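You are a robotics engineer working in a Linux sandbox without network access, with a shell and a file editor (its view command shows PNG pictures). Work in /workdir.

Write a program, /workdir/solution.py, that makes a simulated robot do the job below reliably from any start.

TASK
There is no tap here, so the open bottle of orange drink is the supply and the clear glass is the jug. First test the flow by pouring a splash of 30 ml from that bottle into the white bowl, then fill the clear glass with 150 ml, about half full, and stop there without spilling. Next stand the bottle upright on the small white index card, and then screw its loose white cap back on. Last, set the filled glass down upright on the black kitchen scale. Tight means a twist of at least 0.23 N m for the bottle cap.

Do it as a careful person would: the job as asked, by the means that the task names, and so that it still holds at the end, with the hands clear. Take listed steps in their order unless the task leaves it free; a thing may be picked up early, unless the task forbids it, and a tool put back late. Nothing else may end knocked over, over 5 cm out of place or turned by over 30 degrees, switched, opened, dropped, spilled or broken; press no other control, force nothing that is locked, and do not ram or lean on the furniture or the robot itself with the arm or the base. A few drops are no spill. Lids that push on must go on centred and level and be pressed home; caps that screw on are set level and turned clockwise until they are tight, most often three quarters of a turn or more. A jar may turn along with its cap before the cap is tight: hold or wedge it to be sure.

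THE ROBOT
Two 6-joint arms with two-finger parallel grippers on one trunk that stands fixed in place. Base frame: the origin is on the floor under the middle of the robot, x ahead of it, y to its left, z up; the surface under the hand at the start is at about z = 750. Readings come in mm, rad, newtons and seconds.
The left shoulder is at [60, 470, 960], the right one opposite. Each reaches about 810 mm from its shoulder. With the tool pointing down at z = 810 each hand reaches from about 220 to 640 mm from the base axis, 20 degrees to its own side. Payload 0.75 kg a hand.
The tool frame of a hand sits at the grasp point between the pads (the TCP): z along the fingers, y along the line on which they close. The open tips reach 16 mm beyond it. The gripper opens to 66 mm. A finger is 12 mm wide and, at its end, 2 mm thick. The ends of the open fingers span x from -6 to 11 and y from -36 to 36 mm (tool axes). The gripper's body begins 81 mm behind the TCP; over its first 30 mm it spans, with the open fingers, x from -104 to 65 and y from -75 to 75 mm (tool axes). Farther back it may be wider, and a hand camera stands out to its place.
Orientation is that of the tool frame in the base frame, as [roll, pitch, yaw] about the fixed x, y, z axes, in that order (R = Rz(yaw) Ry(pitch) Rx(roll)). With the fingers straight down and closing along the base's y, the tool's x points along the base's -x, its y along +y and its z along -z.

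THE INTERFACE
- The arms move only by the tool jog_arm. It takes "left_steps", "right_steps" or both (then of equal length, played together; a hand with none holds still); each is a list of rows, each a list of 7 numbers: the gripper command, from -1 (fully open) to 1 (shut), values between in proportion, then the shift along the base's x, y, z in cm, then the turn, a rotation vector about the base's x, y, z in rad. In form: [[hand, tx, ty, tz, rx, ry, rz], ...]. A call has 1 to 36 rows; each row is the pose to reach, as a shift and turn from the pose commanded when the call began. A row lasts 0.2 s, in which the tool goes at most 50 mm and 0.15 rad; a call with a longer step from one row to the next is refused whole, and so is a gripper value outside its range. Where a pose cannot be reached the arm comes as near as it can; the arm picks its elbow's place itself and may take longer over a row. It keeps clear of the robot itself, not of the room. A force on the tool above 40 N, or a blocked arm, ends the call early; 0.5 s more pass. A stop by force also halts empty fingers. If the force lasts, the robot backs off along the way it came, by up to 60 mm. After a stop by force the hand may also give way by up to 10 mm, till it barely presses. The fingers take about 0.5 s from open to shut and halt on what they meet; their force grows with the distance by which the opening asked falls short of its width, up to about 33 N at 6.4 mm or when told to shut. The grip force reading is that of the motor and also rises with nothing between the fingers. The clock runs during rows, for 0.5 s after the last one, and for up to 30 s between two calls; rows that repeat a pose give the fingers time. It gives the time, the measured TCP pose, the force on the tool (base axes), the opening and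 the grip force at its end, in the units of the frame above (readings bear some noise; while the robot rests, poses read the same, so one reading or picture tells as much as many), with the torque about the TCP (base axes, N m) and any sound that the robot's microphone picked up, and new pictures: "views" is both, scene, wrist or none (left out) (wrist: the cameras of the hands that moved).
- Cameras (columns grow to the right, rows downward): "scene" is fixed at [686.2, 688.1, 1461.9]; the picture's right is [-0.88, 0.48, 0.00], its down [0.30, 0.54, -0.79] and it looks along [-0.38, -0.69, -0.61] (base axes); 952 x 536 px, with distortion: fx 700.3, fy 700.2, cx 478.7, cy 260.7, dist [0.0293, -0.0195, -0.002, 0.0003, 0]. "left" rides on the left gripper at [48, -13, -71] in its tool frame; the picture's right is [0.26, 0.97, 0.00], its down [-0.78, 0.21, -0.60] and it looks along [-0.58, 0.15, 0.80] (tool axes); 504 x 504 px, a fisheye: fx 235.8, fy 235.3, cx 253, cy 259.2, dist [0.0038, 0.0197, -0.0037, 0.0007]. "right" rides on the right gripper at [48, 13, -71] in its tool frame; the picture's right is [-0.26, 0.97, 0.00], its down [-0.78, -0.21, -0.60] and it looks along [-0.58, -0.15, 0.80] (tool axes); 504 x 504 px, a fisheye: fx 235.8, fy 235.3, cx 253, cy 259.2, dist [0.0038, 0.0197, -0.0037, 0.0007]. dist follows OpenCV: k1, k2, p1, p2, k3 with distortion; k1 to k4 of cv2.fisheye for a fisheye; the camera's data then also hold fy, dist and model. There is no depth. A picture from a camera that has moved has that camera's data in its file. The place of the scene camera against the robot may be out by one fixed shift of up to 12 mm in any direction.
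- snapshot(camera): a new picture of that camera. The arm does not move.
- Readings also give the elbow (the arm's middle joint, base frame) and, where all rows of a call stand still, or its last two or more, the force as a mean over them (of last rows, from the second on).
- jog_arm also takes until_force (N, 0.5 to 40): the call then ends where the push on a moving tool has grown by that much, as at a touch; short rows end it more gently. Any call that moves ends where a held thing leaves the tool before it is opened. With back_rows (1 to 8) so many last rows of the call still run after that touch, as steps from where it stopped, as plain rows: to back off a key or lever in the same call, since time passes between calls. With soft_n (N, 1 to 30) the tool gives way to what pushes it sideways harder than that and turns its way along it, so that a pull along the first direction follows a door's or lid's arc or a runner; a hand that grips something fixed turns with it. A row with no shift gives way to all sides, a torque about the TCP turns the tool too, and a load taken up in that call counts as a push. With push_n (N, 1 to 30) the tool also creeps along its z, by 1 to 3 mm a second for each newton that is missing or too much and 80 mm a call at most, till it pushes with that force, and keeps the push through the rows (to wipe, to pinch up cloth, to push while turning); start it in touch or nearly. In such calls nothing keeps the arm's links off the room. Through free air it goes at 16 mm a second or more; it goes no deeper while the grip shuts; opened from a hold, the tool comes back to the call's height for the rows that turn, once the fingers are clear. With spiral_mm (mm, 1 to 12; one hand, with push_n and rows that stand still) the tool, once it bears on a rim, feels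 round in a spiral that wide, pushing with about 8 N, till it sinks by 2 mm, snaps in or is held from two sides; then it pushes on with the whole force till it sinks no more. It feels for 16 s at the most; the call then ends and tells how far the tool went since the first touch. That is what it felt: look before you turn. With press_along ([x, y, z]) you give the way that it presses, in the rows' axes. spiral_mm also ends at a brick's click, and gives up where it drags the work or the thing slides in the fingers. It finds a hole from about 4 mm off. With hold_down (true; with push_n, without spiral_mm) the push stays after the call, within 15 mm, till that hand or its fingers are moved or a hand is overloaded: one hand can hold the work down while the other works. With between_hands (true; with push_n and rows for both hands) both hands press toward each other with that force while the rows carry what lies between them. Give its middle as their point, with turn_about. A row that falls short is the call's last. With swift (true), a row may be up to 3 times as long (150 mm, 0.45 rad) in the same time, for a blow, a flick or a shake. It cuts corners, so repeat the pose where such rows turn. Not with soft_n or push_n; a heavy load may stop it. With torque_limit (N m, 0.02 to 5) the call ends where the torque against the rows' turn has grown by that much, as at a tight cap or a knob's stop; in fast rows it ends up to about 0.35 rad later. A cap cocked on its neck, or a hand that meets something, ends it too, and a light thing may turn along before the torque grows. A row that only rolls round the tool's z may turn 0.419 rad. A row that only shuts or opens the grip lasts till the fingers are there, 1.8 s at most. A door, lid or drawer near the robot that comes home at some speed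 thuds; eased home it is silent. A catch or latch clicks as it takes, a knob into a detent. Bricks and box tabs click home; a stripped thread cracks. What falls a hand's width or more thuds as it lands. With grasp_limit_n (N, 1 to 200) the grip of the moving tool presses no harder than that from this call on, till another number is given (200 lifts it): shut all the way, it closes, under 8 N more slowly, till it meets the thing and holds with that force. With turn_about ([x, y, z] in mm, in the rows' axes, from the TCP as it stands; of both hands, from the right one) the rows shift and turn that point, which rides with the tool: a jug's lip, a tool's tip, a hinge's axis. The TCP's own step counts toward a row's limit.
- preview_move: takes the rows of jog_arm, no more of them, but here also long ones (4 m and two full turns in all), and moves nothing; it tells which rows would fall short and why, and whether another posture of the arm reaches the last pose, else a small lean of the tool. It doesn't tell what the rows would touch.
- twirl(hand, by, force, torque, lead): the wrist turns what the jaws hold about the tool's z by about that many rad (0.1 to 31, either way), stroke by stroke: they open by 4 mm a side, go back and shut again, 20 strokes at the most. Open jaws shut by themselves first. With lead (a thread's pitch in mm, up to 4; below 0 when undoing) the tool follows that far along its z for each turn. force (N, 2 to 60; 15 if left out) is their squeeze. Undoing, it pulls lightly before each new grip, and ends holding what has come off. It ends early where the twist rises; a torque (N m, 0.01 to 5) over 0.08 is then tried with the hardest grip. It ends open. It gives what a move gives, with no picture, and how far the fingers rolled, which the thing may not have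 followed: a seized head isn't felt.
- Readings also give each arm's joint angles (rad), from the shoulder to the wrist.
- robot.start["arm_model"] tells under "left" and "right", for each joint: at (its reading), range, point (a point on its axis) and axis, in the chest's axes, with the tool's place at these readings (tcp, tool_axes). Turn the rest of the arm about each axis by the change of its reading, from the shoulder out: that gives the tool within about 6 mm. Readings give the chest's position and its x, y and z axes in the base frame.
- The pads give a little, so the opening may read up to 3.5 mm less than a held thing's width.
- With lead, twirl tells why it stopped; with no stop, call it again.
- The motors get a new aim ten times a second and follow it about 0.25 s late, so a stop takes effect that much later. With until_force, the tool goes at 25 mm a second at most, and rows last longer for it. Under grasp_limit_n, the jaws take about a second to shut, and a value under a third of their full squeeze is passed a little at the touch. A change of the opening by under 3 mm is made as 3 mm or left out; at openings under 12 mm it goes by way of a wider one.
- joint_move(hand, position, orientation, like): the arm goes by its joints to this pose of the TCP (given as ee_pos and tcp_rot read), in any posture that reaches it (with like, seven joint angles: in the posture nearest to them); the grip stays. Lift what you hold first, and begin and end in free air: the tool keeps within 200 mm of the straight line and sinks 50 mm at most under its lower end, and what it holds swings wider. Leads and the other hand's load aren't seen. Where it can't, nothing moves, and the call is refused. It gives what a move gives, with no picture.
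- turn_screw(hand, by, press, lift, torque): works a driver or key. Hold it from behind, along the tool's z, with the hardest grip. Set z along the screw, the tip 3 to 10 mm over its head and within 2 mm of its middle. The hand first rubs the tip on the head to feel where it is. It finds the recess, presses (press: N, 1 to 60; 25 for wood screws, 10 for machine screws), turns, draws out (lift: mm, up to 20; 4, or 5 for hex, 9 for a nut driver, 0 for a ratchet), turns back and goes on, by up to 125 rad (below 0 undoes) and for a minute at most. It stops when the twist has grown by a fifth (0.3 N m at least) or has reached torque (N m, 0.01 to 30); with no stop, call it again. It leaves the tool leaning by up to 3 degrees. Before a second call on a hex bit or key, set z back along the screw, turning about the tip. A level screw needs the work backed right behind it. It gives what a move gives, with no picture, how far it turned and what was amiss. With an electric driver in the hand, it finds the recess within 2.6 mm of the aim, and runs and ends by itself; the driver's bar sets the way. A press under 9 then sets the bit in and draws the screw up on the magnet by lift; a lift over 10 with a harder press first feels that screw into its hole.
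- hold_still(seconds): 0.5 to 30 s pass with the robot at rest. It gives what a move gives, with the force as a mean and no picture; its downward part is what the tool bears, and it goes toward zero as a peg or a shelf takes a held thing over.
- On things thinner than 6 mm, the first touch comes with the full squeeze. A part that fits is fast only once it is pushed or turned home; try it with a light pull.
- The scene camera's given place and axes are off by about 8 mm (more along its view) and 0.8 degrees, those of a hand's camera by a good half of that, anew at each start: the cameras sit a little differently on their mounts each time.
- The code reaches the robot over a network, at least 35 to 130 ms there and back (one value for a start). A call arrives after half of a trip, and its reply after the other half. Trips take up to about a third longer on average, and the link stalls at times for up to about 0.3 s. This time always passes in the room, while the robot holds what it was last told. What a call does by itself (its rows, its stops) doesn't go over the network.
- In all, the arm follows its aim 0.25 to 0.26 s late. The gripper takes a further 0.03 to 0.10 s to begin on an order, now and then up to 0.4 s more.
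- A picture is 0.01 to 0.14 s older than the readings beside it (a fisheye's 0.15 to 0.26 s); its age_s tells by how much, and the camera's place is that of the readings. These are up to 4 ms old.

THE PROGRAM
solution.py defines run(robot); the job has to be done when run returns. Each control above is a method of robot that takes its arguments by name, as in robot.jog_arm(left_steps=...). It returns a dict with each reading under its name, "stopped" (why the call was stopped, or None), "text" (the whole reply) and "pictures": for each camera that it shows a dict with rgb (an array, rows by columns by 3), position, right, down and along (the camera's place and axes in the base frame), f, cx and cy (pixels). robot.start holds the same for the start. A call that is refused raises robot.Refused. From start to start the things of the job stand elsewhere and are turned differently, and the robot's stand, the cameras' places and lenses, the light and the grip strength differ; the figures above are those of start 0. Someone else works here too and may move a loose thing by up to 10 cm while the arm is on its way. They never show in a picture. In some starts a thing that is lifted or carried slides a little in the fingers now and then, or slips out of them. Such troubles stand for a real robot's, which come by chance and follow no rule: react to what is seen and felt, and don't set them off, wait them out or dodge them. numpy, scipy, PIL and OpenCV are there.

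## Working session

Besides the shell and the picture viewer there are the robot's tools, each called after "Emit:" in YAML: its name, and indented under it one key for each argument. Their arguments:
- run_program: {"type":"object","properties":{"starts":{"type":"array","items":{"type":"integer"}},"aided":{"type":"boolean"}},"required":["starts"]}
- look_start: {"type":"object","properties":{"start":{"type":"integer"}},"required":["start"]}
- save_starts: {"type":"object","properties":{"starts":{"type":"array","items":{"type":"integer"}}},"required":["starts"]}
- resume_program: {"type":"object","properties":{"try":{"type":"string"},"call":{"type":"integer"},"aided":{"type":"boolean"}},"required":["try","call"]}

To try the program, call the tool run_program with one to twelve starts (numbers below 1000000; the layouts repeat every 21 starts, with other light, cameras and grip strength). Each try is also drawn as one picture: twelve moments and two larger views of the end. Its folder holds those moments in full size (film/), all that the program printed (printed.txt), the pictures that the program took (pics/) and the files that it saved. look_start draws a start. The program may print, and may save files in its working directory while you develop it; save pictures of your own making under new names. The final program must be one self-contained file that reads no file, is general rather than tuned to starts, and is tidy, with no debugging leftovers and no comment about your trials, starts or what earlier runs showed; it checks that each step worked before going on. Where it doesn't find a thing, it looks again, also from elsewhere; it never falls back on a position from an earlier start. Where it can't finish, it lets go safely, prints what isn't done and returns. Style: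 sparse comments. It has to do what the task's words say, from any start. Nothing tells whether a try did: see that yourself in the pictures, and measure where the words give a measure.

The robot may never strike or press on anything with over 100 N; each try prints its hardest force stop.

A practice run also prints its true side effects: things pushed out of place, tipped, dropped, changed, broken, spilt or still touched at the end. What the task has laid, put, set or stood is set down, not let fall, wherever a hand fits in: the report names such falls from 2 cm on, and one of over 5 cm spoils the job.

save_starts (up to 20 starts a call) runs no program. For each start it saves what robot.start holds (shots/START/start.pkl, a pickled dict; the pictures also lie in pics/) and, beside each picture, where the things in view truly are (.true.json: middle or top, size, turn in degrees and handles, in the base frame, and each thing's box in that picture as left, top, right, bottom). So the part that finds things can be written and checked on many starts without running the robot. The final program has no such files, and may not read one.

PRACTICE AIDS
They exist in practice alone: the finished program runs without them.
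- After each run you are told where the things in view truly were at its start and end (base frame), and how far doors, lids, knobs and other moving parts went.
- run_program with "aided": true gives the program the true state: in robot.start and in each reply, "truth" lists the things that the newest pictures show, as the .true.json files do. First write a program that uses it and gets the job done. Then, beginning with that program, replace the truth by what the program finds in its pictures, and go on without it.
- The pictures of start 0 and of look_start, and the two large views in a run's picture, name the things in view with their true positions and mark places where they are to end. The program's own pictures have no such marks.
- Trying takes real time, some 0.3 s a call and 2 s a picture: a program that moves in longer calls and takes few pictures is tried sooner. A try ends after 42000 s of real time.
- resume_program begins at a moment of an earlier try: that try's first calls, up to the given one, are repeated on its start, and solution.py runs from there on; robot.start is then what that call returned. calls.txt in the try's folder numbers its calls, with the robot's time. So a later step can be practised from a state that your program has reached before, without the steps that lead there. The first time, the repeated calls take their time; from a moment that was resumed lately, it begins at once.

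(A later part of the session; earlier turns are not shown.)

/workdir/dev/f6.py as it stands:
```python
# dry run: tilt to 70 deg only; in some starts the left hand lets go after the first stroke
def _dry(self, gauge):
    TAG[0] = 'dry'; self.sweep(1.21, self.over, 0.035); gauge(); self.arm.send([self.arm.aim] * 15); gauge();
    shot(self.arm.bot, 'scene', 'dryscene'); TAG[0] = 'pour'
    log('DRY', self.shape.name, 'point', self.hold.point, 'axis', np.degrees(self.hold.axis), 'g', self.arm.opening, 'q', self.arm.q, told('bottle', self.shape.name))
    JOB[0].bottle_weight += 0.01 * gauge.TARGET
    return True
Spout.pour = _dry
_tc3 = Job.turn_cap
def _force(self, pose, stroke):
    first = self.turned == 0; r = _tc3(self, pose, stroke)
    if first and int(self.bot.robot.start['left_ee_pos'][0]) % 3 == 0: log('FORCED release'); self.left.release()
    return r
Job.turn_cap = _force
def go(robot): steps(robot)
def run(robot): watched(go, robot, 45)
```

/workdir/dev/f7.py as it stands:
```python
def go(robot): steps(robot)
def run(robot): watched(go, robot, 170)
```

```bash
cd /workdir; ls; wc -l src/*.py dev/f6.py dev/f7.py dev/log.py dev/harness.py; cat src/a_arm.py
```

```text
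dev
old
pics
runs
shots
solution.py
src
start0
tmp
view
  406 src/a_arm.py
  329 src/b_vision.py
  187 src/c_pour.py
  607 src/d_job.py
   16 dev/f6.py
    2 dev/f7.py
   83 dev/log.py
   33 dev/harness.py
 1663 total
"""Pour 30 ml into the bowl and 150 ml into the glass, cap the bottle on the card, set the glass on the scale.

Lengths are in mm and angles in rad, in the base frame, unless a name says otherwise.
"""
import re
from collections import namedtuple
from contextlib import suppress

import cv2
import numpy as np
from scipy.ndimage import map_coordinates
from scipy.spatial.transform import Rotation

TABLE = 750.0
UP = np.array([0.0, 0.0, 1.0])


class Trouble(Exception):
    """A step did not work and could not be mended."""


class Lost(Trouble):
    """A held thing has left the fingers."""


class Slid(Trouble):
    """A held thing has slid so far that it has to be gripped anew."""


def rot(vector):
    return Rotation.from_rotvec(np.array(vector, float)).as_matrix()


def rotvec(matrix):
    return Rotation.from_matrix(matrix).as_rotvec()


def rot_y(angle):
    return rot([0, angle, 0])


def rot_z(angle):
    return rot([0, 0, angle])


def tilt_to(up):
    return Rotation.align_vectors([up], [UP])[0].as_matrix()


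def heading(angle):
    return np.array([np.cos(angle), np.sin(angle), 0.0])


def at(xy, z):
    return np.array([xy[0], xy[1], z], float)


def span(a, b):
    return float(np.hypot(a[0] - b[0], a[1] - b[1]))


def tool(yaw, pitch, roll=0.0):
    """Fingers along yaw, pitched below the horizontal; the camera is below at roll 0 and on top at roll pi."""
    z = heading(yaw) * np.cos(pitch) - UP * np.sin(pitch)
    y = heading(yaw + np.pi / 2)
    return np.stack([np.cross(y, z), y, z], 1) @ rot_z(roll)


def ease(count):
    u = np.arange(1, count + 1) / count
    return 0.6 * u + 0.4 * u * u * (3 - 2 * u)


class Arm:
    """Moves one arm along joint paths, commanding ahead of each joint's sag and friction."""

    UPPER, KINK, FORE, HAND = np.hypot(60, 300), np.arctan2(60, 300), 300.0, 199.7
    LOW = np.array([-3.0, -1.8, 0.3, -3.0, 0.06, -2.9])
    HIGH = np.array([3.0, 1.215, 3.05, 3.0, 2.17, 2.9])
    STIFFNESS = np.array([145e3, 220e3])
    EASY_REACH = 545.0
    CLEAR = TABLE + 235
    PARKED = np.array([0.1, 0.1, 1.3, 0.0, 1.7, 0.0])
    BALLS = np.array([[x, 0, -96] for x in (-84, -50, 0, 45)] + [[48, 0, -87], [0, 0, -150], [0, 0, -200]]
                     + [[3, s * y, z] for y, z in ((30, -96), (56, -96), (44, -50), (38, -22), (34, 4)) for s in (-1, 1)])
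    RADII = np.array([22.0] * 13 + [15.0] * 2 + [9.0] * 2)

    def __init__(self, bot, name):
        self.bot, self.name = bot, name
        self.side = 1.0 if name == 'right' else -1.0
        start = bot.state
        self.shoulder = np.array(start['chest position']) + start['arm_model'][name]['point'][1]
        self.sag = np.array([0.0, 0.025, 0.006, 0.0, 0.003, 0.0])
        self.friction = np.array([0.003, 0.021, 0.008, 0.003, 0.006, 0.003])
        self.aim, self.aim_known = self.q, False
        self.grip = -1.0
        self.load = 0.0
        self.held_width = None

    def read(self, what):
        return np.array(self.bot.state[f'{self.name}_{what}'], float)

    @property
    def q(self):
        return np.delete(self.read('joint angles'), 2)

    @property
    def p(self):
        return self.forward(self.q)[0]

    @property
    def R(self):
        return self.forward(self.q)[1]

    @property
    def opening(self):
        return float(self.read('grip_width'))

    def forward(self, q):
        base = rot_z(self.side * q[0])
        fore = base @ rot_y(q[1] + q[2])
        elbow = self.shoulder + base @ rot_y(q[1]) @ [60, 0, 300]
        R = fore @ rot_z(self.side * q[3]) @ rot_y(q[4]) @ rot_z(self.side * q[5])
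        return elbow + fore[:, 2] * self.FORE + R[:, 2] * self.HAND, R, elbow

    def inverse(self, p, R):
        w = p - R[:, 2] * self.HAND - self.shoulder
        cos = np.clip((w @ w - self.UPPER ** 2 - self.FORE ** 2) / (2 * self.UPPER * self.FORE), -1, 1)
        bend = np.arccos(cos)
        lift = np.arctan2(np.hypot(w[0], w[1]), w[2]) - np.arctan2(self.FORE * np.sin(bend), self.UPPER + self.FORE * cos)
        return self.with_wrist([self.side * np.arctan2(w[1], w[0]), lift - self.KINK, bend + self.KINK], R)

    def with_wrist(self, q, R):
        M = (rot_z(self.side * q[0]) @ rot_y(q[1] + q[2])).T @ R
        wrist = [self.side * np.arctan2(M[1, 2], M[0, 2]), np.arccos(np.clip(M[2, 2], -1, 1)),
                 self.side * np.arctan2(M[2, 1], -M[2, 0])]
        return np.r_[q[:3], wrist]

    def bearing(self, p):
        return float(np.arctan2(p[1] - self.shoulder[1], p[0] - self.shoulder[0]))

    def reach(self, p, R):
        return float(np.linalg.norm(p - R[:, 2] * self.HAND - self.shoulder))

    def can(self, p, R, reach=EASY_REACH):
        q, spare = self.inverse(p, R), np.array([0, 0, 0, 0.15, 0.12, 0.15])
        return self.reach(p, R) <= reach and bool(np.all(q > self.LOW + spare) and np.all(q < self.HIGH - spare))

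    def lowest(self, p, R):
        return ((p + self.BALLS @ R.T)[:, 2] - self.RADII).min()

    def room(self, p, R, place, radius, top):
        """The gap between the hand and an upright cylinder."""
        balls = p + self.BALLS @ R.T
        aside = np.hypot(balls[:, 0] - place[0], balls[:, 1] - place[1]) - radius
        return float((np.hypot(np.maximum(aside, 0), np.maximum(balls[:, 2] - top, 0)) - self.RADII).min())

    def room_to(self, p, R, other_p, other_R):
        """The gap between the two hands in these poses."""
        mine, theirs = p + self.BALLS @ R.T, other_p + self.BALLS @ other_R.T
        return float((np.linalg.norm(mine[:, None] - theirs, axis=2) - self.RADII[:, None] - self.RADII).min())

    def yielding(self, q, force):
        """How far the joints give way to a downward force on the tool."""
        p, _, elbow = self.forward(q)
        levers = np.array([span(p, self.shoulder), span(p, self.shoulder) - span(elbow, self.shoulder)])
        return np.r_[0, force * levers / self.STIFFNESS, 0, 0, 0]

    def take_over(self):
        """Make the commanded pose a known one, as it is not at the start or after a stop of either arm."""
        self.aim = self.q - self.sag
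        aim = self.aim - self.yielding(self.q, self.load)
        p, R, _ = self.forward(aim)
        with suppress(Trouble):
            self.bot.call('joint_move', hand=self.name, position=p.tolist(),
                          orientation=Rotation.from_matrix(R).as_euler('xyz').tolist(), like=self.read('joint angles').tolist())
            self.aim, self.aim_known = aim, True

    def send(self, aims, **options):
        """Command these joint angles, a row each; gives the reason for a stop, or None."""
        rows, last = [], self.aim
        for aim in aims:
            (a, A, _), (b, B, _) = self.forward(last), self.forward(aim)
            count = int(max(np.linalg.norm(b - a) / 46, np.linalg.norm(rotvec(B @ A.T)) / 0.135)) + 1
            rows += [last + (aim - last) * (i + 1) / count for i in range(count)]
            last = aim
        for first in range(0, len(rows), 36):
            p0, R0, _ = self.forward(self.aim)
            poses = [self.forward(q) for q in rows[first:first + 36]]
            steps = [[self.grip, *((p - p0) / 10).tolist(), *rotvec(R @ R0.T).tolist()] for p, R, _ in poses]
            reply = self.bot.call('jog_arm', **{f'{self.name}_steps': steps}, **options)
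            stopped = reply['stopped']
            short = reply.get(f'{self.name} hand out of reach, approached as far as the arm can') or ''
            done = int(re.findall(r'row (\d+)', short)[-1]) if 'would meet' in short else len(steps)
            self.aim = rows[first + done - 1]
            for arm in (self.bot.left, self.bot.right) if stopped else ():
                arm.aim, arm.aim_known = arm.q - arm.sag, False
            self.check_hold(stopped or '')
            if stopped or done < len(steps):
                return stopped or short
        return None

    def check_hold(self, stopped):
        if self.held_width is None:
            return
        if 'held thing left' in stopped or self.opening < self.held_width - 10:
            self.held_width, self.load = None, 0.0
            raise Lost(f'the {self.name} hand lost what it held')
        if self.opening < self.held_width - 1.8:
            self.held_width = self.opening
            raise Slid(f'what the {self.name} hand holds has slid')

    def follow(self, path, press=0.0, learn=True, lean=0, rest=1, **options):
        """Follow joint angles. press: newtons downward; lean: the way that shoulder and elbow both push."""
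        if not self.aim_known:
            self.take_over()
        start, way = self.q, np.zeros(6)
        passed, aims = start.copy(), []
        for q in path:
            moved = np.abs(q - passed) > 0.0012
            way[moved], passed[moved] = np.sign(q - passed)[moved], q[moved]
            if lean:
                way[1:3] = lean
            if press:
                way[1], way[2] = 1, way[2] or 1
            aim = q - self.sag - self.yielding(q, self.load - press) + way * self.friction
            aims.append(np.where(way == 0, self.aim, aim))
        stopped = self.send(aims + aims[-1:] * rest, **options)
        if learn and self.aim_known and not stopped and not press:
            error = self.q - path[-1]
            valid = (way != 0) & ((np.abs(self.q - start) > 0.001) | (error * way < 0)) & (np.abs(error) < 0.04)
            self.sag += 0.55 * error * valid
            self.friction = np.maximum(self.friction - 0.25 * error * way * valid, 0.001)
        return stopped

    def straight(self, p, R, step, turn, about):
        p0, R0, _ = self.forward(self.q)
        w = rotvec(R @ R0.T)
        a, b = p0 + R0 @ about, p + R @ about
        path = []
        for u in ease(int(max(np.linalg.norm(b - a) / step, np.linalg.norm(w) / turn)) + 1):
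            Ru = rot(w * u) @ R0
            path.append(self.inverse(a + (b - a) * u - Ru @ about, Ru))
        if np.any(path[-1] < self.LOW) or np.any(path[-1] > self.HIGH):
            raise Trouble(f'the {self.name} hand cannot reach {np.round(p).tolist()}')
        return path

    def line(self, p, R=None, step=25.0, turn=0.08, within=4.0, about=(0, 0, 0), **options):
        """A straight move through free air; step and turn are per row of 0.2 s."""
        R = self.R if R is None else R
        for attempt in range(4):
            stopped = self.follow(self.straight(p, R, step, turn, np.array(about, float)), **options)
            if stopped:
                if attempt >= 2:
                    raise Trouble(f'the {self.name} arm was stopped: {stopped}')
                step, turn = step / 2, turn / 2
            elif np.linalg.norm(self.p - p) < within and np.linalg.norm(rotvec(R @ self.R.T)) < 0.01 * within:
                return
        if np.linalg.norm(self.p - p) > 15:
            raise Trouble(f'the {self.name} arm did not arrive')

    def raised(self, q):
        """These joint angles, with the shoulder turned up until the hand is above everything on the table."""
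        q, R = np.array(q, float), self.forward(q)[1]
        for _ in range(4):
            p = self.forward(q)[0]
            missing = self.CLEAR - self.lowest(p, R)
            if missing > 0.5:
                q = self.with_wrist(q - [0, missing / span(p - R[:, 2] * self.HAND, self.shoulder), 0, 0, 0, 0], R)
        return q

    def swing(self, q, step=0.11, shape=np.array, **options):
        """A move by the joints; shape may alter the angles along the way."""
        for _ in range(3):
            start = self.q
            path = [shape(start + (q - start) * u) for u in ease(int(np.abs(q - start).max() / step) + 1)]
            stopped = self.follow(path, **options)
            if not stopped:
                return
            step /= 2
        raise Trouble(f'the {self.name} arm was stopped: {stopped}')

    def lifted(self, q):
        """Like raised, but the wrist keeps its angles."""
        p, R, _ = self.forward(q)
        missing = max(self.CLEAR - self.lowest(p, R), 0)
        return q - [0, missing / max(span(p, self.shoulder), 150), 0, 0, 0, 0]

    def travel(self, q):
        """Up, over everything and down to these joint angles, with nothing in the hand that could spill."""
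        up, over = self.raised(self.q), self.raised(q)
        if np.abs(up - self.q).max() > 0.005:
            self.swing(up, 0.06, lean=-1)
        self.draw_in(self.EASY_REACH)
        self.swing(over, shape=self.lifted)
        if np.abs(over - q).max() > 0.005:
            self.swing(q, 0.05)

    def park(self):
        self.travel(self.PARKED)

    def stretch(self, p, R):
        """Near full stretch, shoulder and elbow turning against each other read as a large force: go up and over."""
        def level(q):
            return self.with_wrist(q, R)

        for _ in range(2):
            start, goal = self.q, self.inverse(p, R)
            goal = level(np.minimum(goal, self.HIGH))
            shoulder, elbow = (goal - start)[1:3]
            if shoulder * elbow < 0 and abs(elbow) > 0.02:
                over = level([goal[0], min(start[1], goal[1]), min(start[2], goal[2])])
                self.swing(over, 0.05, level, lean=-1)
                if self.q[1] - over[1] > 0.07:
                    raise Trouble(f'the {self.name} arm does not rise')
                shoulder = 1
            self.swing(goal, 0.04, level, lean=np.sign(shoulder))
            if np.linalg.norm(self.p - self.forward(goal)[0]) < 4:
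                return

    def draw_in(self, reach, height=None):
        p, R = at(self.p, height or self.p[2]), self.R
        if self.reach(p, R) > reach + 10:
            wrist = p - R[:, 2] * self.HAND - self.shoulder
            self.stretch(p - at(wrist, 0) * (1 - np.sqrt(reach ** 2 - wrist[2] ** 2) / np.hypot(*wrist[:2])), R)
        elif height:
            self.line(p, step=18)

    def burden(self, q):
        """The shoulder's work, as a distance. Beyond about 590 it can hold the load but not raise it."""
        p, R, _ = self.forward(q)
        return (p - R[:, 2] * (self.HAND - 98) - self.shoulder) @ heading(self.side * q[0]) + 39 * (self.load - 4.4)

    def pick_up(self, rise):
        """Lift straight up or, far out, by the elbow, which is strong enough at any distance."""
        R, top, path = self.R, self.p[2] + rise, [self.q]
        if self.burden(self.q) < 560:
            return self.line(at(self.p, top), step=6, within=6)
        for row in range(1, 30):
            if self.forward(path[-1])[0][2] < top:
                path.append(self.with_wrist(path[-1] - [0, 0, min(0.005 * row, 0.02), 0, 0, 0], R))
        self.follow(path, learn=False, lean=-1)

    def folded(self, turn, bearing):
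        """The joint angles with the hand turned outward by so much and the TCP on this bearing."""
        q = self.with_wrist(self.q, rot_z(-self.side * turn) @ self.R)
        return q + [self.side * (bearing - self.bearing(self.forward(q)[0])), 0, 0, 0, 0, 0]

    def hoist(self, height, room):
        """Raise a load that hangs clear of the table, folding the hand in where the shoulder needs that.

        room(p) tells how free a place on the way is.
        """
        for limit in (572, 545, 520):
            start = self.bearing(self.p)
            turn = next((turn for turn in np.arange(0, 1.6, 0.1) if self.burden(self.folded(turn, start)) < limit), 1.6)
            if turn:
                ways = [[self.folded(turn * u, start + aside * u) for u in ease(int(turn / 0.07) + 1)]
                        for aside in sorted(np.arange(-0.3, 0.31, 0.05), key=abs)]
                self.follow(max(ways, key=lambda way: sum(room(self.forward(q)[0]) for q in way)), learn=False, lean=-1)
            q, R = self.q, self.R
            self.follow([self.with_wrist(q - [0, rise, 0, 0, 0, 0], R) for rise in (0.01, 0.025, 0.04, 0.05)], learn=False, lean=-1)
            if q[1] - self.q[1] > 0.028:
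                self.draw_in(505, height)
                return
        raise Trouble(f'the {self.name} arm cannot raise the load')

    def lower(self, floor, step=4.0):
        """Go down until something bears the hand, at most to this height; gives whether it did."""
        p, R = self.p, self.R
        for z in np.arange(p[2] - step, floor - step, -step):
            stopped = self.follow([self.inverse(at(p, z), R)], learn=False, lean=1)
            if stopped or self.p[2] - z > 7:
                self.relax()
                return True
        return False

    def relax(self):
        """Stay here, pressing no more than the hand's load does."""
        self.send([self.q - self.sag] * 2)

    def set_opening(self, width, **options):
        self.grip = float(np.clip(1 - width / 33, -1, 1))
        self.send([self.aim] * 4, **options)
        return self.opening

    def release(self, width=66.0):
        self.held_width, self.load = None, 0.0
        self.set_opening(width)


class Bot:
    """The robot's newest readings and its two arms."""

    def __init__(self, robot):
        self.robot = robot
        self.state = dict(robot.start)
        self.left, self.right = Arm(self, 'left'), Arm(self, 'right')

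    def call(self, control, **arguments):
        try:
            reply = getattr(self.robot, control)(**arguments)
        except self.robot.Refused as refusal:
            raise Trouble(f'{control} was refused: {refusal}') from refusal
        self.state.update(reply)
        return reply
```

```bash
cd /workdir; cat src/d_job.py
```

```text
class Job:
    # Hand, its place, its yaw and pitch, and the spot on the table that it then overlooks.
    VIEWS = [('left', (400, 280, 1090), (-1.2, 1.5), (430, 230)), ('right', (360, -160, 1090), (0.8, 1.2), (440, -80)),
             ('left', (420, 170, 1090), (-1.2, 1.2), (430, 80)), ('right', (420, -240, 1090), (1.2, 1.3), (450, -170)),
             ('left', (310, 200, 1070), (-1.2, 1.35), (370, 110)), ('left', (480, 400, 1090), (-0.6, 1.5), (430, 380))]
    SURE = {'bottle': 0.8, 'bowl': 0.75, 'glass': 0.75, 'cap': 0.8, 'card': 0.8, 'scale': 0.7}
    BODIES = {'bottle': [(36, 150), (20, 204)], 'glass': [(40, 92)], 'bowl': [(75, 68)]}
    CARRY = TABLE + 310
    # The cap is tight at these twists (N m) once it has been turned so far; its thread ends after three quarters of a turn.
    TURNS, TWISTS = (4.4, 4.85, 5.4), (0.7, 0.4, 0.3)

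    def __init__(self, robot):
        self.bot = Bot(robot)
        self.left, self.right = self.bot.left, self.bot.right
        self.eyes = {arm: Eye(arm) for arm in (self.left, self.right)}
        self.place, self.yaw = {}, {}
        self.hold = None
        self.bottle, self.bottle_weight, self.most_slide = BOTTLE, 4.4, 6.5
        self.to_fill, self.bowl_gauge = [BOWL, GLASS], BowlGauge()
        self.card_up = UP
        self.to_left = np.zeros(3)
        self.turned = 0.0

    def note(self, shape, seen):
        self.place[shape.name], self.yaw[shape.name] = seen.level, seen.yaw

    def survey(self, shapes, arms):
        """Look over the table from one place after another, until these things are found."""
        best, used = {}, set()
        known = self.place.get(shapes[0].name)
        for name, p, angles, spot in sorted(self.VIEWS, key=lambda view: 0 if known is None else span(view[3], known)):
            arm = getattr(self.bot, name)
            wanted = [shape for shape in shapes if best.get(shape.name, 0) < self.SURE[shape.name]]
            if wanted and arm in arms:
                arm.travel(arm.inverse(np.array(p, float), tool(*angles)))
                used.add(arm)
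                view = self.eyes[arm].look()
                for shape in wanted:
                    seen = view.find(shape, spot, 260)
                    if seen and seen.score > best.get(shape.name, self.SURE[shape.name] - 0.15):
                        best[shape.name] = seen.score
                        self.note(shape, seen)
        for arm in used - {arms[0]}:
            arm.park()
        for shape in shapes:
            if shape.name not in best:
                raise Trouble(f'the {shape.name} was not found')

    def sight(self, arm, shape, radius, view=None):
        """Look for a thing near its last known place."""
        seen = (view or self.eyes[arm].look()).find(shape, self.place[shape.name], radius)
        if not seen or seen.score < self.SURE[shape.name] - 0.2:
            return None
        self.note(shape, seen)
        return seen

    def approach(self, arm, shape, pose, stations):
        """Near a thing by way of stations (so far back, so far up), looking at each.

        pose(place) gives the hand's offset from the thing and its orientation. Gives the pose and the true vertical.
        """
        for attempt in range(6):
            offset, R = pose(self.place[shape.name])
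            up = UP
            for index, (back, rise) in enumerate(stations):
                expected = self.place[shape.name]
                p = expected + offset - R[:, 2] * back + UP * rise
                if index:
                    arm.line(p, tilt_to(up) @ R, within=2.5)
                else:
                    arm.travel(arm.inverse(p + UP * 30 * (attempt % 3), R))
                    start = arm.p
                seen = self.sight(arm, shape, 30 if index else 130)
                if not seen or span(seen.level, expected) > (22 if index else 45):
                    break
                up = seen.up + up * (index > 0)
                up /= np.linalg.norm(up)
            else:
                return seen.level + offset, tilt_to(up) @ R, up
            arm.line(start)
            if not seen:
                self.survey([shape], [arm])
        raise Trouble(f'the {shape.name} could not be approached')

    def room(self, arm, p, R, *others):
        """The gap between the hand and the nearest of these standing things."""
        return min(arm.room(p, R, self.place[name], radius, TABLE + top) for name in others for radius, top in self.BODIES[name])

    def gap(self, p, radius, *others):
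        """The gap between a thing carried low and the nearest of these standing things, as far as it matters."""
        return min(30, *(span(p, self.place[name]) - radius - self.BODIES[name][0][0] for name in others))

    def side_on(self, arm, place, rise=1.5, depth=9.0, askew=0.5, pitch=0.06):
        """A level hand, camera on top, with the fingertips round the bottle's axis; best turned outward by askew."""
        def pose(turn):
            R = tool(arm.bearing(place) - arm.side * turn, pitch, np.pi)
            return UP * rise - depth * R[:, 2], R

        def merit(turn):
            offset, R = pose(turn)
            gap = min(self.room(arm, place + offset - back * R[:, 2], R, 'glass', 'bowl') for back in (0, 25, 50))
            return min(gap, 25) - 10 * abs(turn - askew) - max(arm.reach(place + offset, R) - Arm.EASY_REACH, 0)

        return pose(max(np.arange(askew / 2, 1.2, 0.05), key=merit))

    def from_above(self, arm, place, grip, others, steepest, reach, roll=0.0):
        """The steepest hand that reaches this place, clear of the standing things. grip(R) is its offset from the place."""
        def pose(angles):
            R = tool(arm.bearing(place) - arm.side * angles[0], angles[1], roll)
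            return grip(R), R

        def merit(angles):
            offset, R = pose(angles)
            p = place + offset
            if not (arm.can(p, R, reach) and arm.can(p - R[:, 2] * 110, R)):
                return -1e3
            gap = min(self.room(arm, p - R[:, 2] * back, R, *others) for back in (0, 55, 110))
            return min(gap, 30) + 12 * angles[1] - 5 * abs(angles[0])

        turns = np.arange(0.4 if roll else -1.5, 1.51, 0.15)
        angles = max(((turn, pitch) for turn in turns for pitch in np.arange(steepest, 0.5, -0.07)), key=merit)
        if merit(angles) == -1e3:
            raise Trouble(f'the {arm.name} hand cannot reach {np.round(place).tolist()}')
        return pose(angles)

    def carry(self, arm, take, use):
        """Take a thing and do something with it, gripping anew if it slides in the fingers or slips out."""
        for _ in range(7):
            try:
                try:
                    take(arm)
                    return use()
                except Slid:
                    self.put_back()
            except Lost:
                arm.release()
                arm.line(arm.p + UP * 50)
                if span(arm.p, self.hold.origin[0]) > 60:
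                    self.survey([self.hold.shape], [arm, self.left if arm is self.right else self.right])
        raise Trouble('the thing would not stay in the fingers')

    def set_down(self, p):
        """Lower what is held until it stands, which should be with the hand at about this place, and let go."""
        arm = self.hold.arm
        arm.held_width -= 5
        arm.line(p + UP * 14, step=14, within=3)
        if not arm.lower(p[2] - 35):
            raise Trouble('nothing took the weight of the held thing')
        arm.release(arm.opening + 10)
        if self.hold.shape is GLASS:
            arm.set_opening(30)
            arm.line(arm.p + UP * 50, step=12)
        else:
            arm.set_opening(66)
            arm.line(arm.p - arm.R[:, 2] * 70 + UP * 45)

    def put_back(self):
        hold = self.hold
        p, R = hold.origin
        hold.arm.held_width -= 5
        hold.inspect()
        if hold.shape is CAP:
            hold.arm.travel(hold.arm.inverse(p + UP * 35, R))
        hold.arm.line(at(p, max(hold.arm.p[2], p[2] + 35)), hold.upright(R), step=20, within=6)
        self.set_down(p + UP * hold.slide)

    def take_bottle(self, arm):
        """Take the bottle by its neck and lift it off the table."""
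        for _ in range(4):
            p, R, up = self.approach(arm, self.bottle, lambda place: self.side_on(arm, place), [(100, 80), (45, 5), (0, 0)])
            if np.linalg.norm(p - arm.p) > 1.5:
                arm.line(p, R, within=2)
            if 33 < arm.set_opening(0) < 43:
                hold = self.hold = Hold(self.eyes[arm], self.bottle, self.place['bottle'], up)
                if hold.seen and hold.point[0] > -7 and 1 < hold.point[2] < 11:
                    arm.held_width, arm.load = 34.8, self.bottle_weight
                    arm.pick_up(42)
                    return self.check_bottle()
            arm.release()
            arm.line(arm.p - arm.R[:, 2] * 60)
        raise Trouble('the bottle could not be gripped')

    def check_bottle(self, slide=9.5):
        if self.hold.inspect() and (self.hold.point[0] < -slide or self.hold.point[2] > 15):
            self.most_slide += 0.7
            raise Slid('the bottle has slid')

    def hoist_bottle(self):
        self.hold.arm.hoist(self.CARRY, lambda p: self.gap(p, 36, 'glass', 'bowl'))
        self.check_bottle()

    def watch_glass(self, spout):
        """Put the right camera beside the glass, as high as the drink is to rise and as near as it can come."""
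        arm = self.right

        def pose(place):
            for away in range(90, 260, 10):
                for turn in (0.3, 0.45, 0.6):
                    yaw = arm.bearing(place) + turn
                    p, R = place - away * heading(yaw) - UP * 38, tool(yaw, 0.6)
                    if arm.can(p, R, 535) and arm.room_to(p, R, *spout.pose(1.5, spout.over)) > 45:
                        return p, R
            raise Trouble('the glass cannot be watched')

        p, R = pose(spout.place)
        arm.travel(arm.inverse(p + UP * 175, R))
        for rise in (175, 135, 205):
            arm.line(p + UP * rise, R)
            seen = self.eyes[arm].look().find(GLASS, spout.place, 55)
            if seen and seen.score > 0.55:
                p, R = pose(seen.level)
                arm.line(p + UP * 50, tilt_to(seen.up) @ R, step=18)
                arm.line(p, tilt_to(seen.up) @ R, step=8, within=2.5)
                return GlassGauge(self.eyes[arm], seen.level, seen.up)
        raise Trouble('the right camera does not find the glass')

    def pour_into(self, spout):
        for _ in range(3):
            spout.arrive()
            self.place[spout.shape.name], self.bowl_gauge.spout = spout.place, spout
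            gauge = self.bowl_gauge if spout.shape is BOWL else self.watch_glass(spout)
            if spout.aim() and span(spout.place, self.place[spout.shape.name]) < 25:
                if not spout.pour(gauge):
                    raise Trouble(f'the {spout.shape.name} did not get its {gauge.TARGET} ml')
                self.left.load = self.bottle_weight = self.bottle_weight - 0.01 * gauge.TARGET
                return
            self.right.park()
        raise Trouble(f'the bottle could not be brought over the {spout.shape.name}')

    def pour_all(self):
        self.hoist_bottle()
        for shape in list(self.to_fill):
            # With the lip sunk between the fingers, the drink would run over them.
            self.check_bottle(self.most_slide)
            spout = Spout(self.hold, shape, self.place[shape.name])
            try:
                self.pour_into(spout)
                self.to_fill.remove(shape)
            finally:
                spout.leave()
                self.right.park()
        self.put_back()
        if not self.sight(self.left, BOTTLE, 40):
            self.survey([BOTTLE], [self.left])

    def pour(self):
        self.right.park()
        self.survey([BOTTLE, BOWL, GLASS], [self.left, self.right])
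        self.carry(self.left, self.take_bottle, self.pour_all)
        self.left.park()

    def spot_on_card(self):
        """The card's middle, or so far along the card that the left hand can reach the bottle to hold it."""
        shifts = sorted(((along, across, 0) for along in range(-28, 29) for across in range(-4, 5)), key=np.linalg.norm)
        spots = self.place['card'] + shifts @ rot_z(self.yaw['card']).T
        return min(spots, key=lambda spot: max(span(spot + self.to_left, self.left.shoulder), 797))

    def stand_bottle(self):
        arm, seen_by_left = self.right, self.place['bottle']

        def over_card(card):
            offset, R = self.side_on(arm, at(card, TABLE + 187))
            return offset + UP * 187, R

        def take(arm):
            self.take_bottle(arm)
            if span(seen_by_left, self.place['bottle']) < 40 and span(seen_by_left, self.place['card']) > 70:
                self.to_left = at(seen_by_left - self.place['bottle'], 0)

        self.survey([CARD, CAP], [arm, self.left])
        self.card_up = self.approach(arm, CARD, over_card, [(70, 50)])[2]
        self.carry(arm, take, self.onto_card)
        self.mend_stand()

    def mend_stand(self):
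        for _ in range(3):
            if self.on_card():
                return
            self.carry(self.right, self.take_bottle, self.onto_card)
        raise Trouble('the bottle does not stand on the card')

    def on_card(self):
        """Whether the bottle stands on the card. It hides much of it, so a poor fit counts only where the card is expected."""
        view, card = self.eyes[self.right].look(), self.place['card']
        if not self.sight(self.right, self.bottle, 40, view):
            return False
        view.hide(self.place['bottle'], UP, *BOTTLE_RINGS)
        seen = view.polish(CARD, view.refine(CARD, card, self.yaw['card']), card, 30)
        if seen.score > 0.5:
            self.note(CARD, seen)
        else:
            self.sight(self.right, CARD, 130, view)
        along, across, _ = rot_z(-self.yaw['card']) @ (self.place['bottle'] - self.place['card'])
        return abs(along) < 40 and abs(across) < 17

    def onto_card(self):
        arm, hold, spot = self.right, self.hold, self.spot_on_card()
        way = [arm.p + (spot - arm.p) * u for u in np.linspace(0.3, 1, 8)]
        if arm.burden(arm.q) > 565 or min(self.gap(p, 36, 'glass') for p in way) < 12:
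            self.hoist_bottle()
        R = self.side_on(arm, at(spot, TABLE + 187))[1]
        # The loaded hand droops, which swings the bottle's foot back.
        ahead = 6 * R[:, 2]
        arm.line(at(spot + ahead - R @ hold.point, arm.p[2]), hold.upright(R, self.card_up), step=18)
        self.check_bottle()
        self.place['bottle'] = at(spot, spot[2] + 185)
        self.set_down(at(spot + ahead - R @ hold.point, hold.origin[0][2] + hold.slide))

    def cap_pitch(self):
        """The steepest pitch at which the right hand can turn the cap on the bottle."""
        arm, p = self.right, self.place['bottle'] + UP * 28
        for pitch in np.arange(np.pi / 2, 0.55, -0.05):
            R = tool(arm.bearing(p) + 0.75, pitch)
            if arm.can(p, R, 535) and arm.can(p - R[:, 2] * 50, R, 550):
                return pitch
        raise Trouble('the right hand cannot reach the top of the bottle')

    def cap_grip(self, R):
        """From the middle of the cap's top to the hand, with the fingertips 3 mm short of the cap's lower edge."""
        return at(-R @ [5, 0, 10], -12 - (R @ [11, 0, 16])[2])

    def take_cap(self, arm):
        def pose(place):
            return self.from_above(arm, place, self.cap_grip, ['bottle', 'glass'], self.cap_pitch(), 535)

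        for _ in range(4):
            p, R, up = self.approach(arm, CAP, pose, [(110, 0), (25, 10)])
            arm.line(p + UP * 8, R, step=10, within=2)
            arm.line(p, R, step=4, within=2)
            if 36 < arm.set_opening(0) < 44:
                self.hold = Hold(self.eyes[arm], CAP, self.place['cap'], up)
                arm.held_width = arm.opening
                arm.line(arm.p + UP * 25, step=8)
                return arm.line(arm.p - arm.R[:, 2] * 60)
            arm.release()
            arm.line(arm.p - arm.R[:, 2] * 60)
        raise Trouble('the cap could not be gripped')

    def hold_bottle(self):
        """The left fingertips take the bottle's shoulder; the farther it stands, the lower, where it is wider.

        Gives the place of the ring by the left arm's readings.
        """
        arm, seen_by_right = self.left, self.place['bottle']

        def pose(place):
            far = span(place, arm.shoulder)
            lower = np.clip(1.7 * (far - 806), 0, 25)
            return self.side_on(arm, place, -19 - lower, max(10, far - 789), 0.2, 0.06 + lower / 200)

        self.place['bottle'] = seen_by_right + self.to_left
        back = max(60.0, span(self.place['bottle'], arm.shoulder) - 750)
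        _, _, up = self.approach(arm, self.bottle, pose, [(back + 50, 100), (back, 35)])
        for _ in range(3):
            offset, R = pose(self.place['bottle'])
            p = self.place['bottle'] + offset
            if np.linalg.norm(p - arm.p) < 6:
                break
            (arm.stretch if arm.reach(p, R) > arm.EASY_REACH else arm.line)(p, tilt_to(up) @ R)
            self.sight(arm, self.bottle, 20)
        arm.set_opening(0)
        if not self.clamped:
            arm.release()
        ring, self.place['bottle'] = self.place['bottle'], seen_by_right
        return ring

    @property
    def clamped(self):
        return self.left.grip > 0 and self.left.opening > 43

    def hands_off(self):
        self.right.line(self.right.p + UP * 40, within=8)
        self.right.park()
        self.left.release()
        self.left.draw_in(min(520, self.left.reach(self.left.p, self.left.R) - 40))
        self.left.park()

    def stroke_yaws(self, pitch, ring):
        """The yaws from and to which the right hand can turn the cap beside the left hand."""
        arm, p = self.right, self.place['bottle'] + UP * 28
        for least in (8, 3, -2):
            runs = [[]]
            for yaw in arm.bearing(p) + np.arange(-0.8, 1.1, 0.1):
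                R = tool(yaw, pitch)
                if arm.can(p, R) and arm.room_to(ring + UP * 24 + self.cap_grip(R), R, self.left.p, self.left.R) > least:
                    runs[-1].append(yaw)
                else:
                    runs.append([])
            yaws = max(runs, key=len)
            if len(yaws) > 5:
                return yaws[-1], max(yaws[0], yaws[-1] - 1.4)
        raise Trouble('there is no room to turn the cap')

    def over_neck(self, R):
        """Bring the cap to just above the neck. Gives the place of the ring."""
        arm, hold = self.right, self.hold
        ring = self.place['bottle']
        for rise in (58, 45, 45):
            arm.line(ring + UP * rise - R @ hold.point, R, step=8, within=3)
            view = self.eyes[arm].look()
            hold.inspect(view)
            up = arm.R @ hold.axis
            seen = view.hide(hold.place, up, (21, 0), (21, -15)).held(NECK, ring, up, 0.01, 12)
            if seen.score > 0.4:
                ring = seen.place + (up - UP) * rise
                if rise < 50 and span(ring, hold.place) < 5:
                    break
        return ring

    def off_neck(self):
        """The way from the cap to the neck, on whose lip it rests."""
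        arm, hold = self.right, self.hold
        view, up = self.eyes[arm].look(), arm.R @ hold.axis
        hold.inspect(view)
        if self.cocked(view, hold.place, up):
            arm.line(arm.p + UP * 25, step=8, within=6)
            raise Slid('the cap has turned in the fingers')
        seen = view.hide(hold.place, up, (21, 0), (21, -15)).held(NECK, hold.place - 32.5 * up, up, 0.01, 0.3)
        return at(seen.place + 32.5 * up - hold.place, 0) * (seen.score > 0.35)

    def cocked(self, view, top, up):
        level = view.held(CAP, top, up, 0.02)
        free = view.held(CAP, level.place, up, 0.2)
        return free.score > level.score + 0.1 and free.up @ up < np.cos(0.17)

    def seat_cap(self, R):
        """Touch the neck's lip with the cap, off to one side, then shift it until it sinks 9 mm lower, onto the thread."""
        arm, hold = self.right, self.hold
        self.approach(arm, BOTTLE, lambda place: (-R @ [25, 0, 75], R), [(0, 0)])
        R = hold.upright(R)
        ring = self.over_neck(R)
        goal, seated = at(ring + 4 * R[:, 1] - R @ hold.point, arm.p[2]), ring[2] + 22
        # The camera tells the neck's distance less well than its direction, so the tries are spread along its view.
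        for nearer in (1.2, 0.3, 2.2, 1.2, 3.2, -0.6, 0.8, 2.7, 1.7, 4.0, 0.0, 1.2, 2.2, -1.4, 3.4):
            arm.line(goal, step=6, within=1.2)
            before = arm.p
            if not arm.lower(before[2] - 42, 3.0):
                break
            if hold.place[2] < seated:
                self.place['cap'], self.bottle = hold.place, CAPPED
                return
            seated = max(seated, hold.place[2] - 6)
            goal = at(before + self.off_neck() - nearer * np.cross(R[:, 1], UP), arm.p[2] + 11)
            arm.line(at(arm.p, goal[2]), step=6, within=4)
        raise Slid('the cap did not go onto the neck')

    def over_cap(self, R):
        """Bring the open hand to just above the cap on the bottle. Gives the middle of the cap's top."""
        arm = self.right
        if arm.grip > 0:
            arm.relax()
            arm.release(58)
            arm.line(arm.p + UP * 18, step=10, within=6)
        for rise in (18, 18, 60, 18, 18):
            expected = self.place['cap']
            arm.line(expected + self.cap_grip(R) + UP * rise, R, within=3)
            seen = self.eyes[arm].look().find(CAP._replace(height=210), expected, rise + 8)
            if seen and seen.score > 0.5:
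                self.place['cap'] = seen.place
                if rise < 20 and span(seen.place, expected) < 15:
                    return seen.place
        self.bottle = BOTTLE
        raise Lost('the cap is not on the bottle')

    def twist(self):
        """The twist between cap and bottle: the mean of what the two wrists feel."""
        axis = self.right.R[:, 2]
        return float(self.right.read('wrist_torque') @ axis / axis[2] - self.left.read('wrist_torque')[2]) / 2

    def turn_cap(self, pose, stroke):
        """One stroke; near the end of the thread it goes in steps. Gives whether the cap is tight."""
        arm, start, before = self.right, self.right.R, self.turned
        free = float(np.clip(self.TURNS[0] - before, 0.15, stroke))
        angles = np.arange(free, stroke + 0.01, 0.12) if stroke - free > 0.6 else [free]
        for last, angle in zip([0, *angles], angles):
            steps = [0, *ease(int((angle - last) / 0.06) + 1)]
            stopped = arm.follow([pose(last + (angle - last) * u) for u in steps], press=3.0, rest=2)
            self.turned = before - rotvec(arm.R @ start.T)[2]
            if stopped or not self.clamped:
                break
            if self.twist() > np.interp(self.turned, self.TURNS, self.TWISTS, left=np.inf):
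                return True
        return False

    def tighten_cap(self, stroke):
        """Turn the cap stroke by stroke. The hand's error differs between the two ends of a stroke, so both are measured."""
        arm = self.right
        initial = rot_z(stroke) @ arm.R
        self.turned = 0.0
        end, top = self.over_cap(arm.R), self.over_cap(initial)
        shift, clamps = end - top, 1

        def pose(angle):
            R = rot_z(-angle) @ initial
            error = rot_z((stroke - angle) / 2) @ shift * np.sin(angle / 2) / np.sin(stroke / 2)
            return arm.inverse(top + error + self.cap_grip(R), R)

        for _ in range(int(8 / stroke) + 4):
            if not self.clamped and clamps < 4:
                clamps += 1
                self.hands_off()
                self.hold_bottle()
                arm.travel(arm.inverse(top + self.cap_grip(initial) + UP * 60, initial))
                top = self.over_cap(initial)
            arm.line(top + self.cap_grip(initial), initial, step=6, within=2)
            if 36 < arm.set_opening(0) < 44 and self.turn_cap(pose, stroke):
                self.over_cap(arm.R)
                return
            self.place['cap'] = top
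            top = self.over_cap(initial)
        raise Trouble('the cap did not get tight')

    def screw_on(self):
        arm, hold = self.right, self.hold
        pitch = np.arcsin(-hold.origin[1][2, 2])
        arm.park()
        try:
            first, last = self.stroke_yaws(pitch, self.hold_bottle())
            self.seat_cap(hold.upright(tool(last, pitch)))
            self.tighten_cap(first - last)
        finally:
            self.hands_off()

    def cap_bottle(self):
        self.carry(self.right, self.take_cap, self.screw_on)
        self.approach(self.right, CAPPED, lambda place: self.side_on(self.right, place), [(70, 45)])
        self.mend_stand()
        self.right.park()

    def on_rim(self, place):
        """A hand that pinches the glass's wall at one side."""
        def grip(R):
            return R @ [-5, 38 * np.sign((self.left.shoulder - place) @ R[:, 1]), -6] + UP * 20 * R[2, 2]

        return self.from_above(self.left, place, grip, ['bottle', 'bowl'], 1.4, 505, np.pi)

    def take_glass(self, arm):
        self.approach(arm, SCALE, lambda place: self.on_rim(place + UP * 92), [(90, 190)])
        arm.set_opening(30)
        for _ in range(4):
            p, R, up = self.approach(arm, GLASS, self.on_rim, [(90, 60), (0, 45)])
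            arm.line(p + UP * 36, R, step=10, within=2.5)
            arm.line(p, R, step=8, within=2.5)
            if arm.set_opening(0) < 12:
                self.hold = Hold(self.eyes[arm], GLASS, self.place['glass'], up)
                arm.held_width, arm.load = 0.0, 4.2
                arm.pick_up(35)
                if self.hold.inspect() and self.hold.slide < 9:
                    return
                self.put_back()
            else:
                arm.release(30)
                arm.line(arm.p + UP * 50, step=12)
        raise Trouble('the glass could not be gripped')

    def onto_scale(self):
        arm, hold = self.left, self.hold
        arm.hoist(hold.origin[0][2] + 60, lambda p: self.gap(p, 80, 'bowl', 'bottle'))
        for _ in range(3):
            scale, R = self.place['scale'], hold.origin[1]
            R = hold.upright(rot_z(arm.bearing(scale) - arm.bearing(hold.origin[0])) @ R)
            arm.line(at(scale - R @ hold.point, arm.p[2]), R, step=14, turn=0.05)
            hold.inspect()
            seen = hold.view((41, 0), (37, -92)).find(SCALE, scale, 110)
            if not seen or seen.score < self.SURE['scale'] or span(seen.level, scale) < 20:
                break
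            self.note(SCALE, seen)
        self.place['glass'] = hold.place
        self.set_down(at(arm.p, hold.origin[0][2] + 18 + hold.slide))

    def weigh_glass(self):
        self.survey([SCALE], [self.left, self.right])
        self.carry(self.left, self.take_glass, self.onto_scale)
        seen = self.sight(self.left, GLASS._replace(height=110), 40)
        if not seen or span(seen.level, self.place['scale']) > 45:
            raise Trouble('the glass does not stand on the scale')
        self.left.park()

    def steps(self):
        yield 'pour 30 ml into the bowl and 150 ml into the glass', self.pour
        yield 'stand the bottle on the card', self.stand_bottle
        yield 'screw the cap on', self.cap_bottle
        yield 'set the glass on the scale', self.weigh_glass

    def give_up(self):
        """Set down what is held and take the hands away."""
        with suppress(Trouble):
            if self.hold and self.hold.arm.held_width is not None:
                self.put_back()
        for arm in (self.right, self.left):
            with suppress(Trouble):
                if arm.held_width is None:
                    arm.release()
                    arm.park()


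def run(robot):
    job = Job(robot)
    steps = list(job.steps())
    for index, (_, step) in enumerate(steps):
        try:
            step()
        except Trouble as trouble:
            job.give_up()
            print(f'Stopped, as {trouble}. Not done:', '; '.join(name for name, _ in steps[index:]))
            return
    print('Done.')
```

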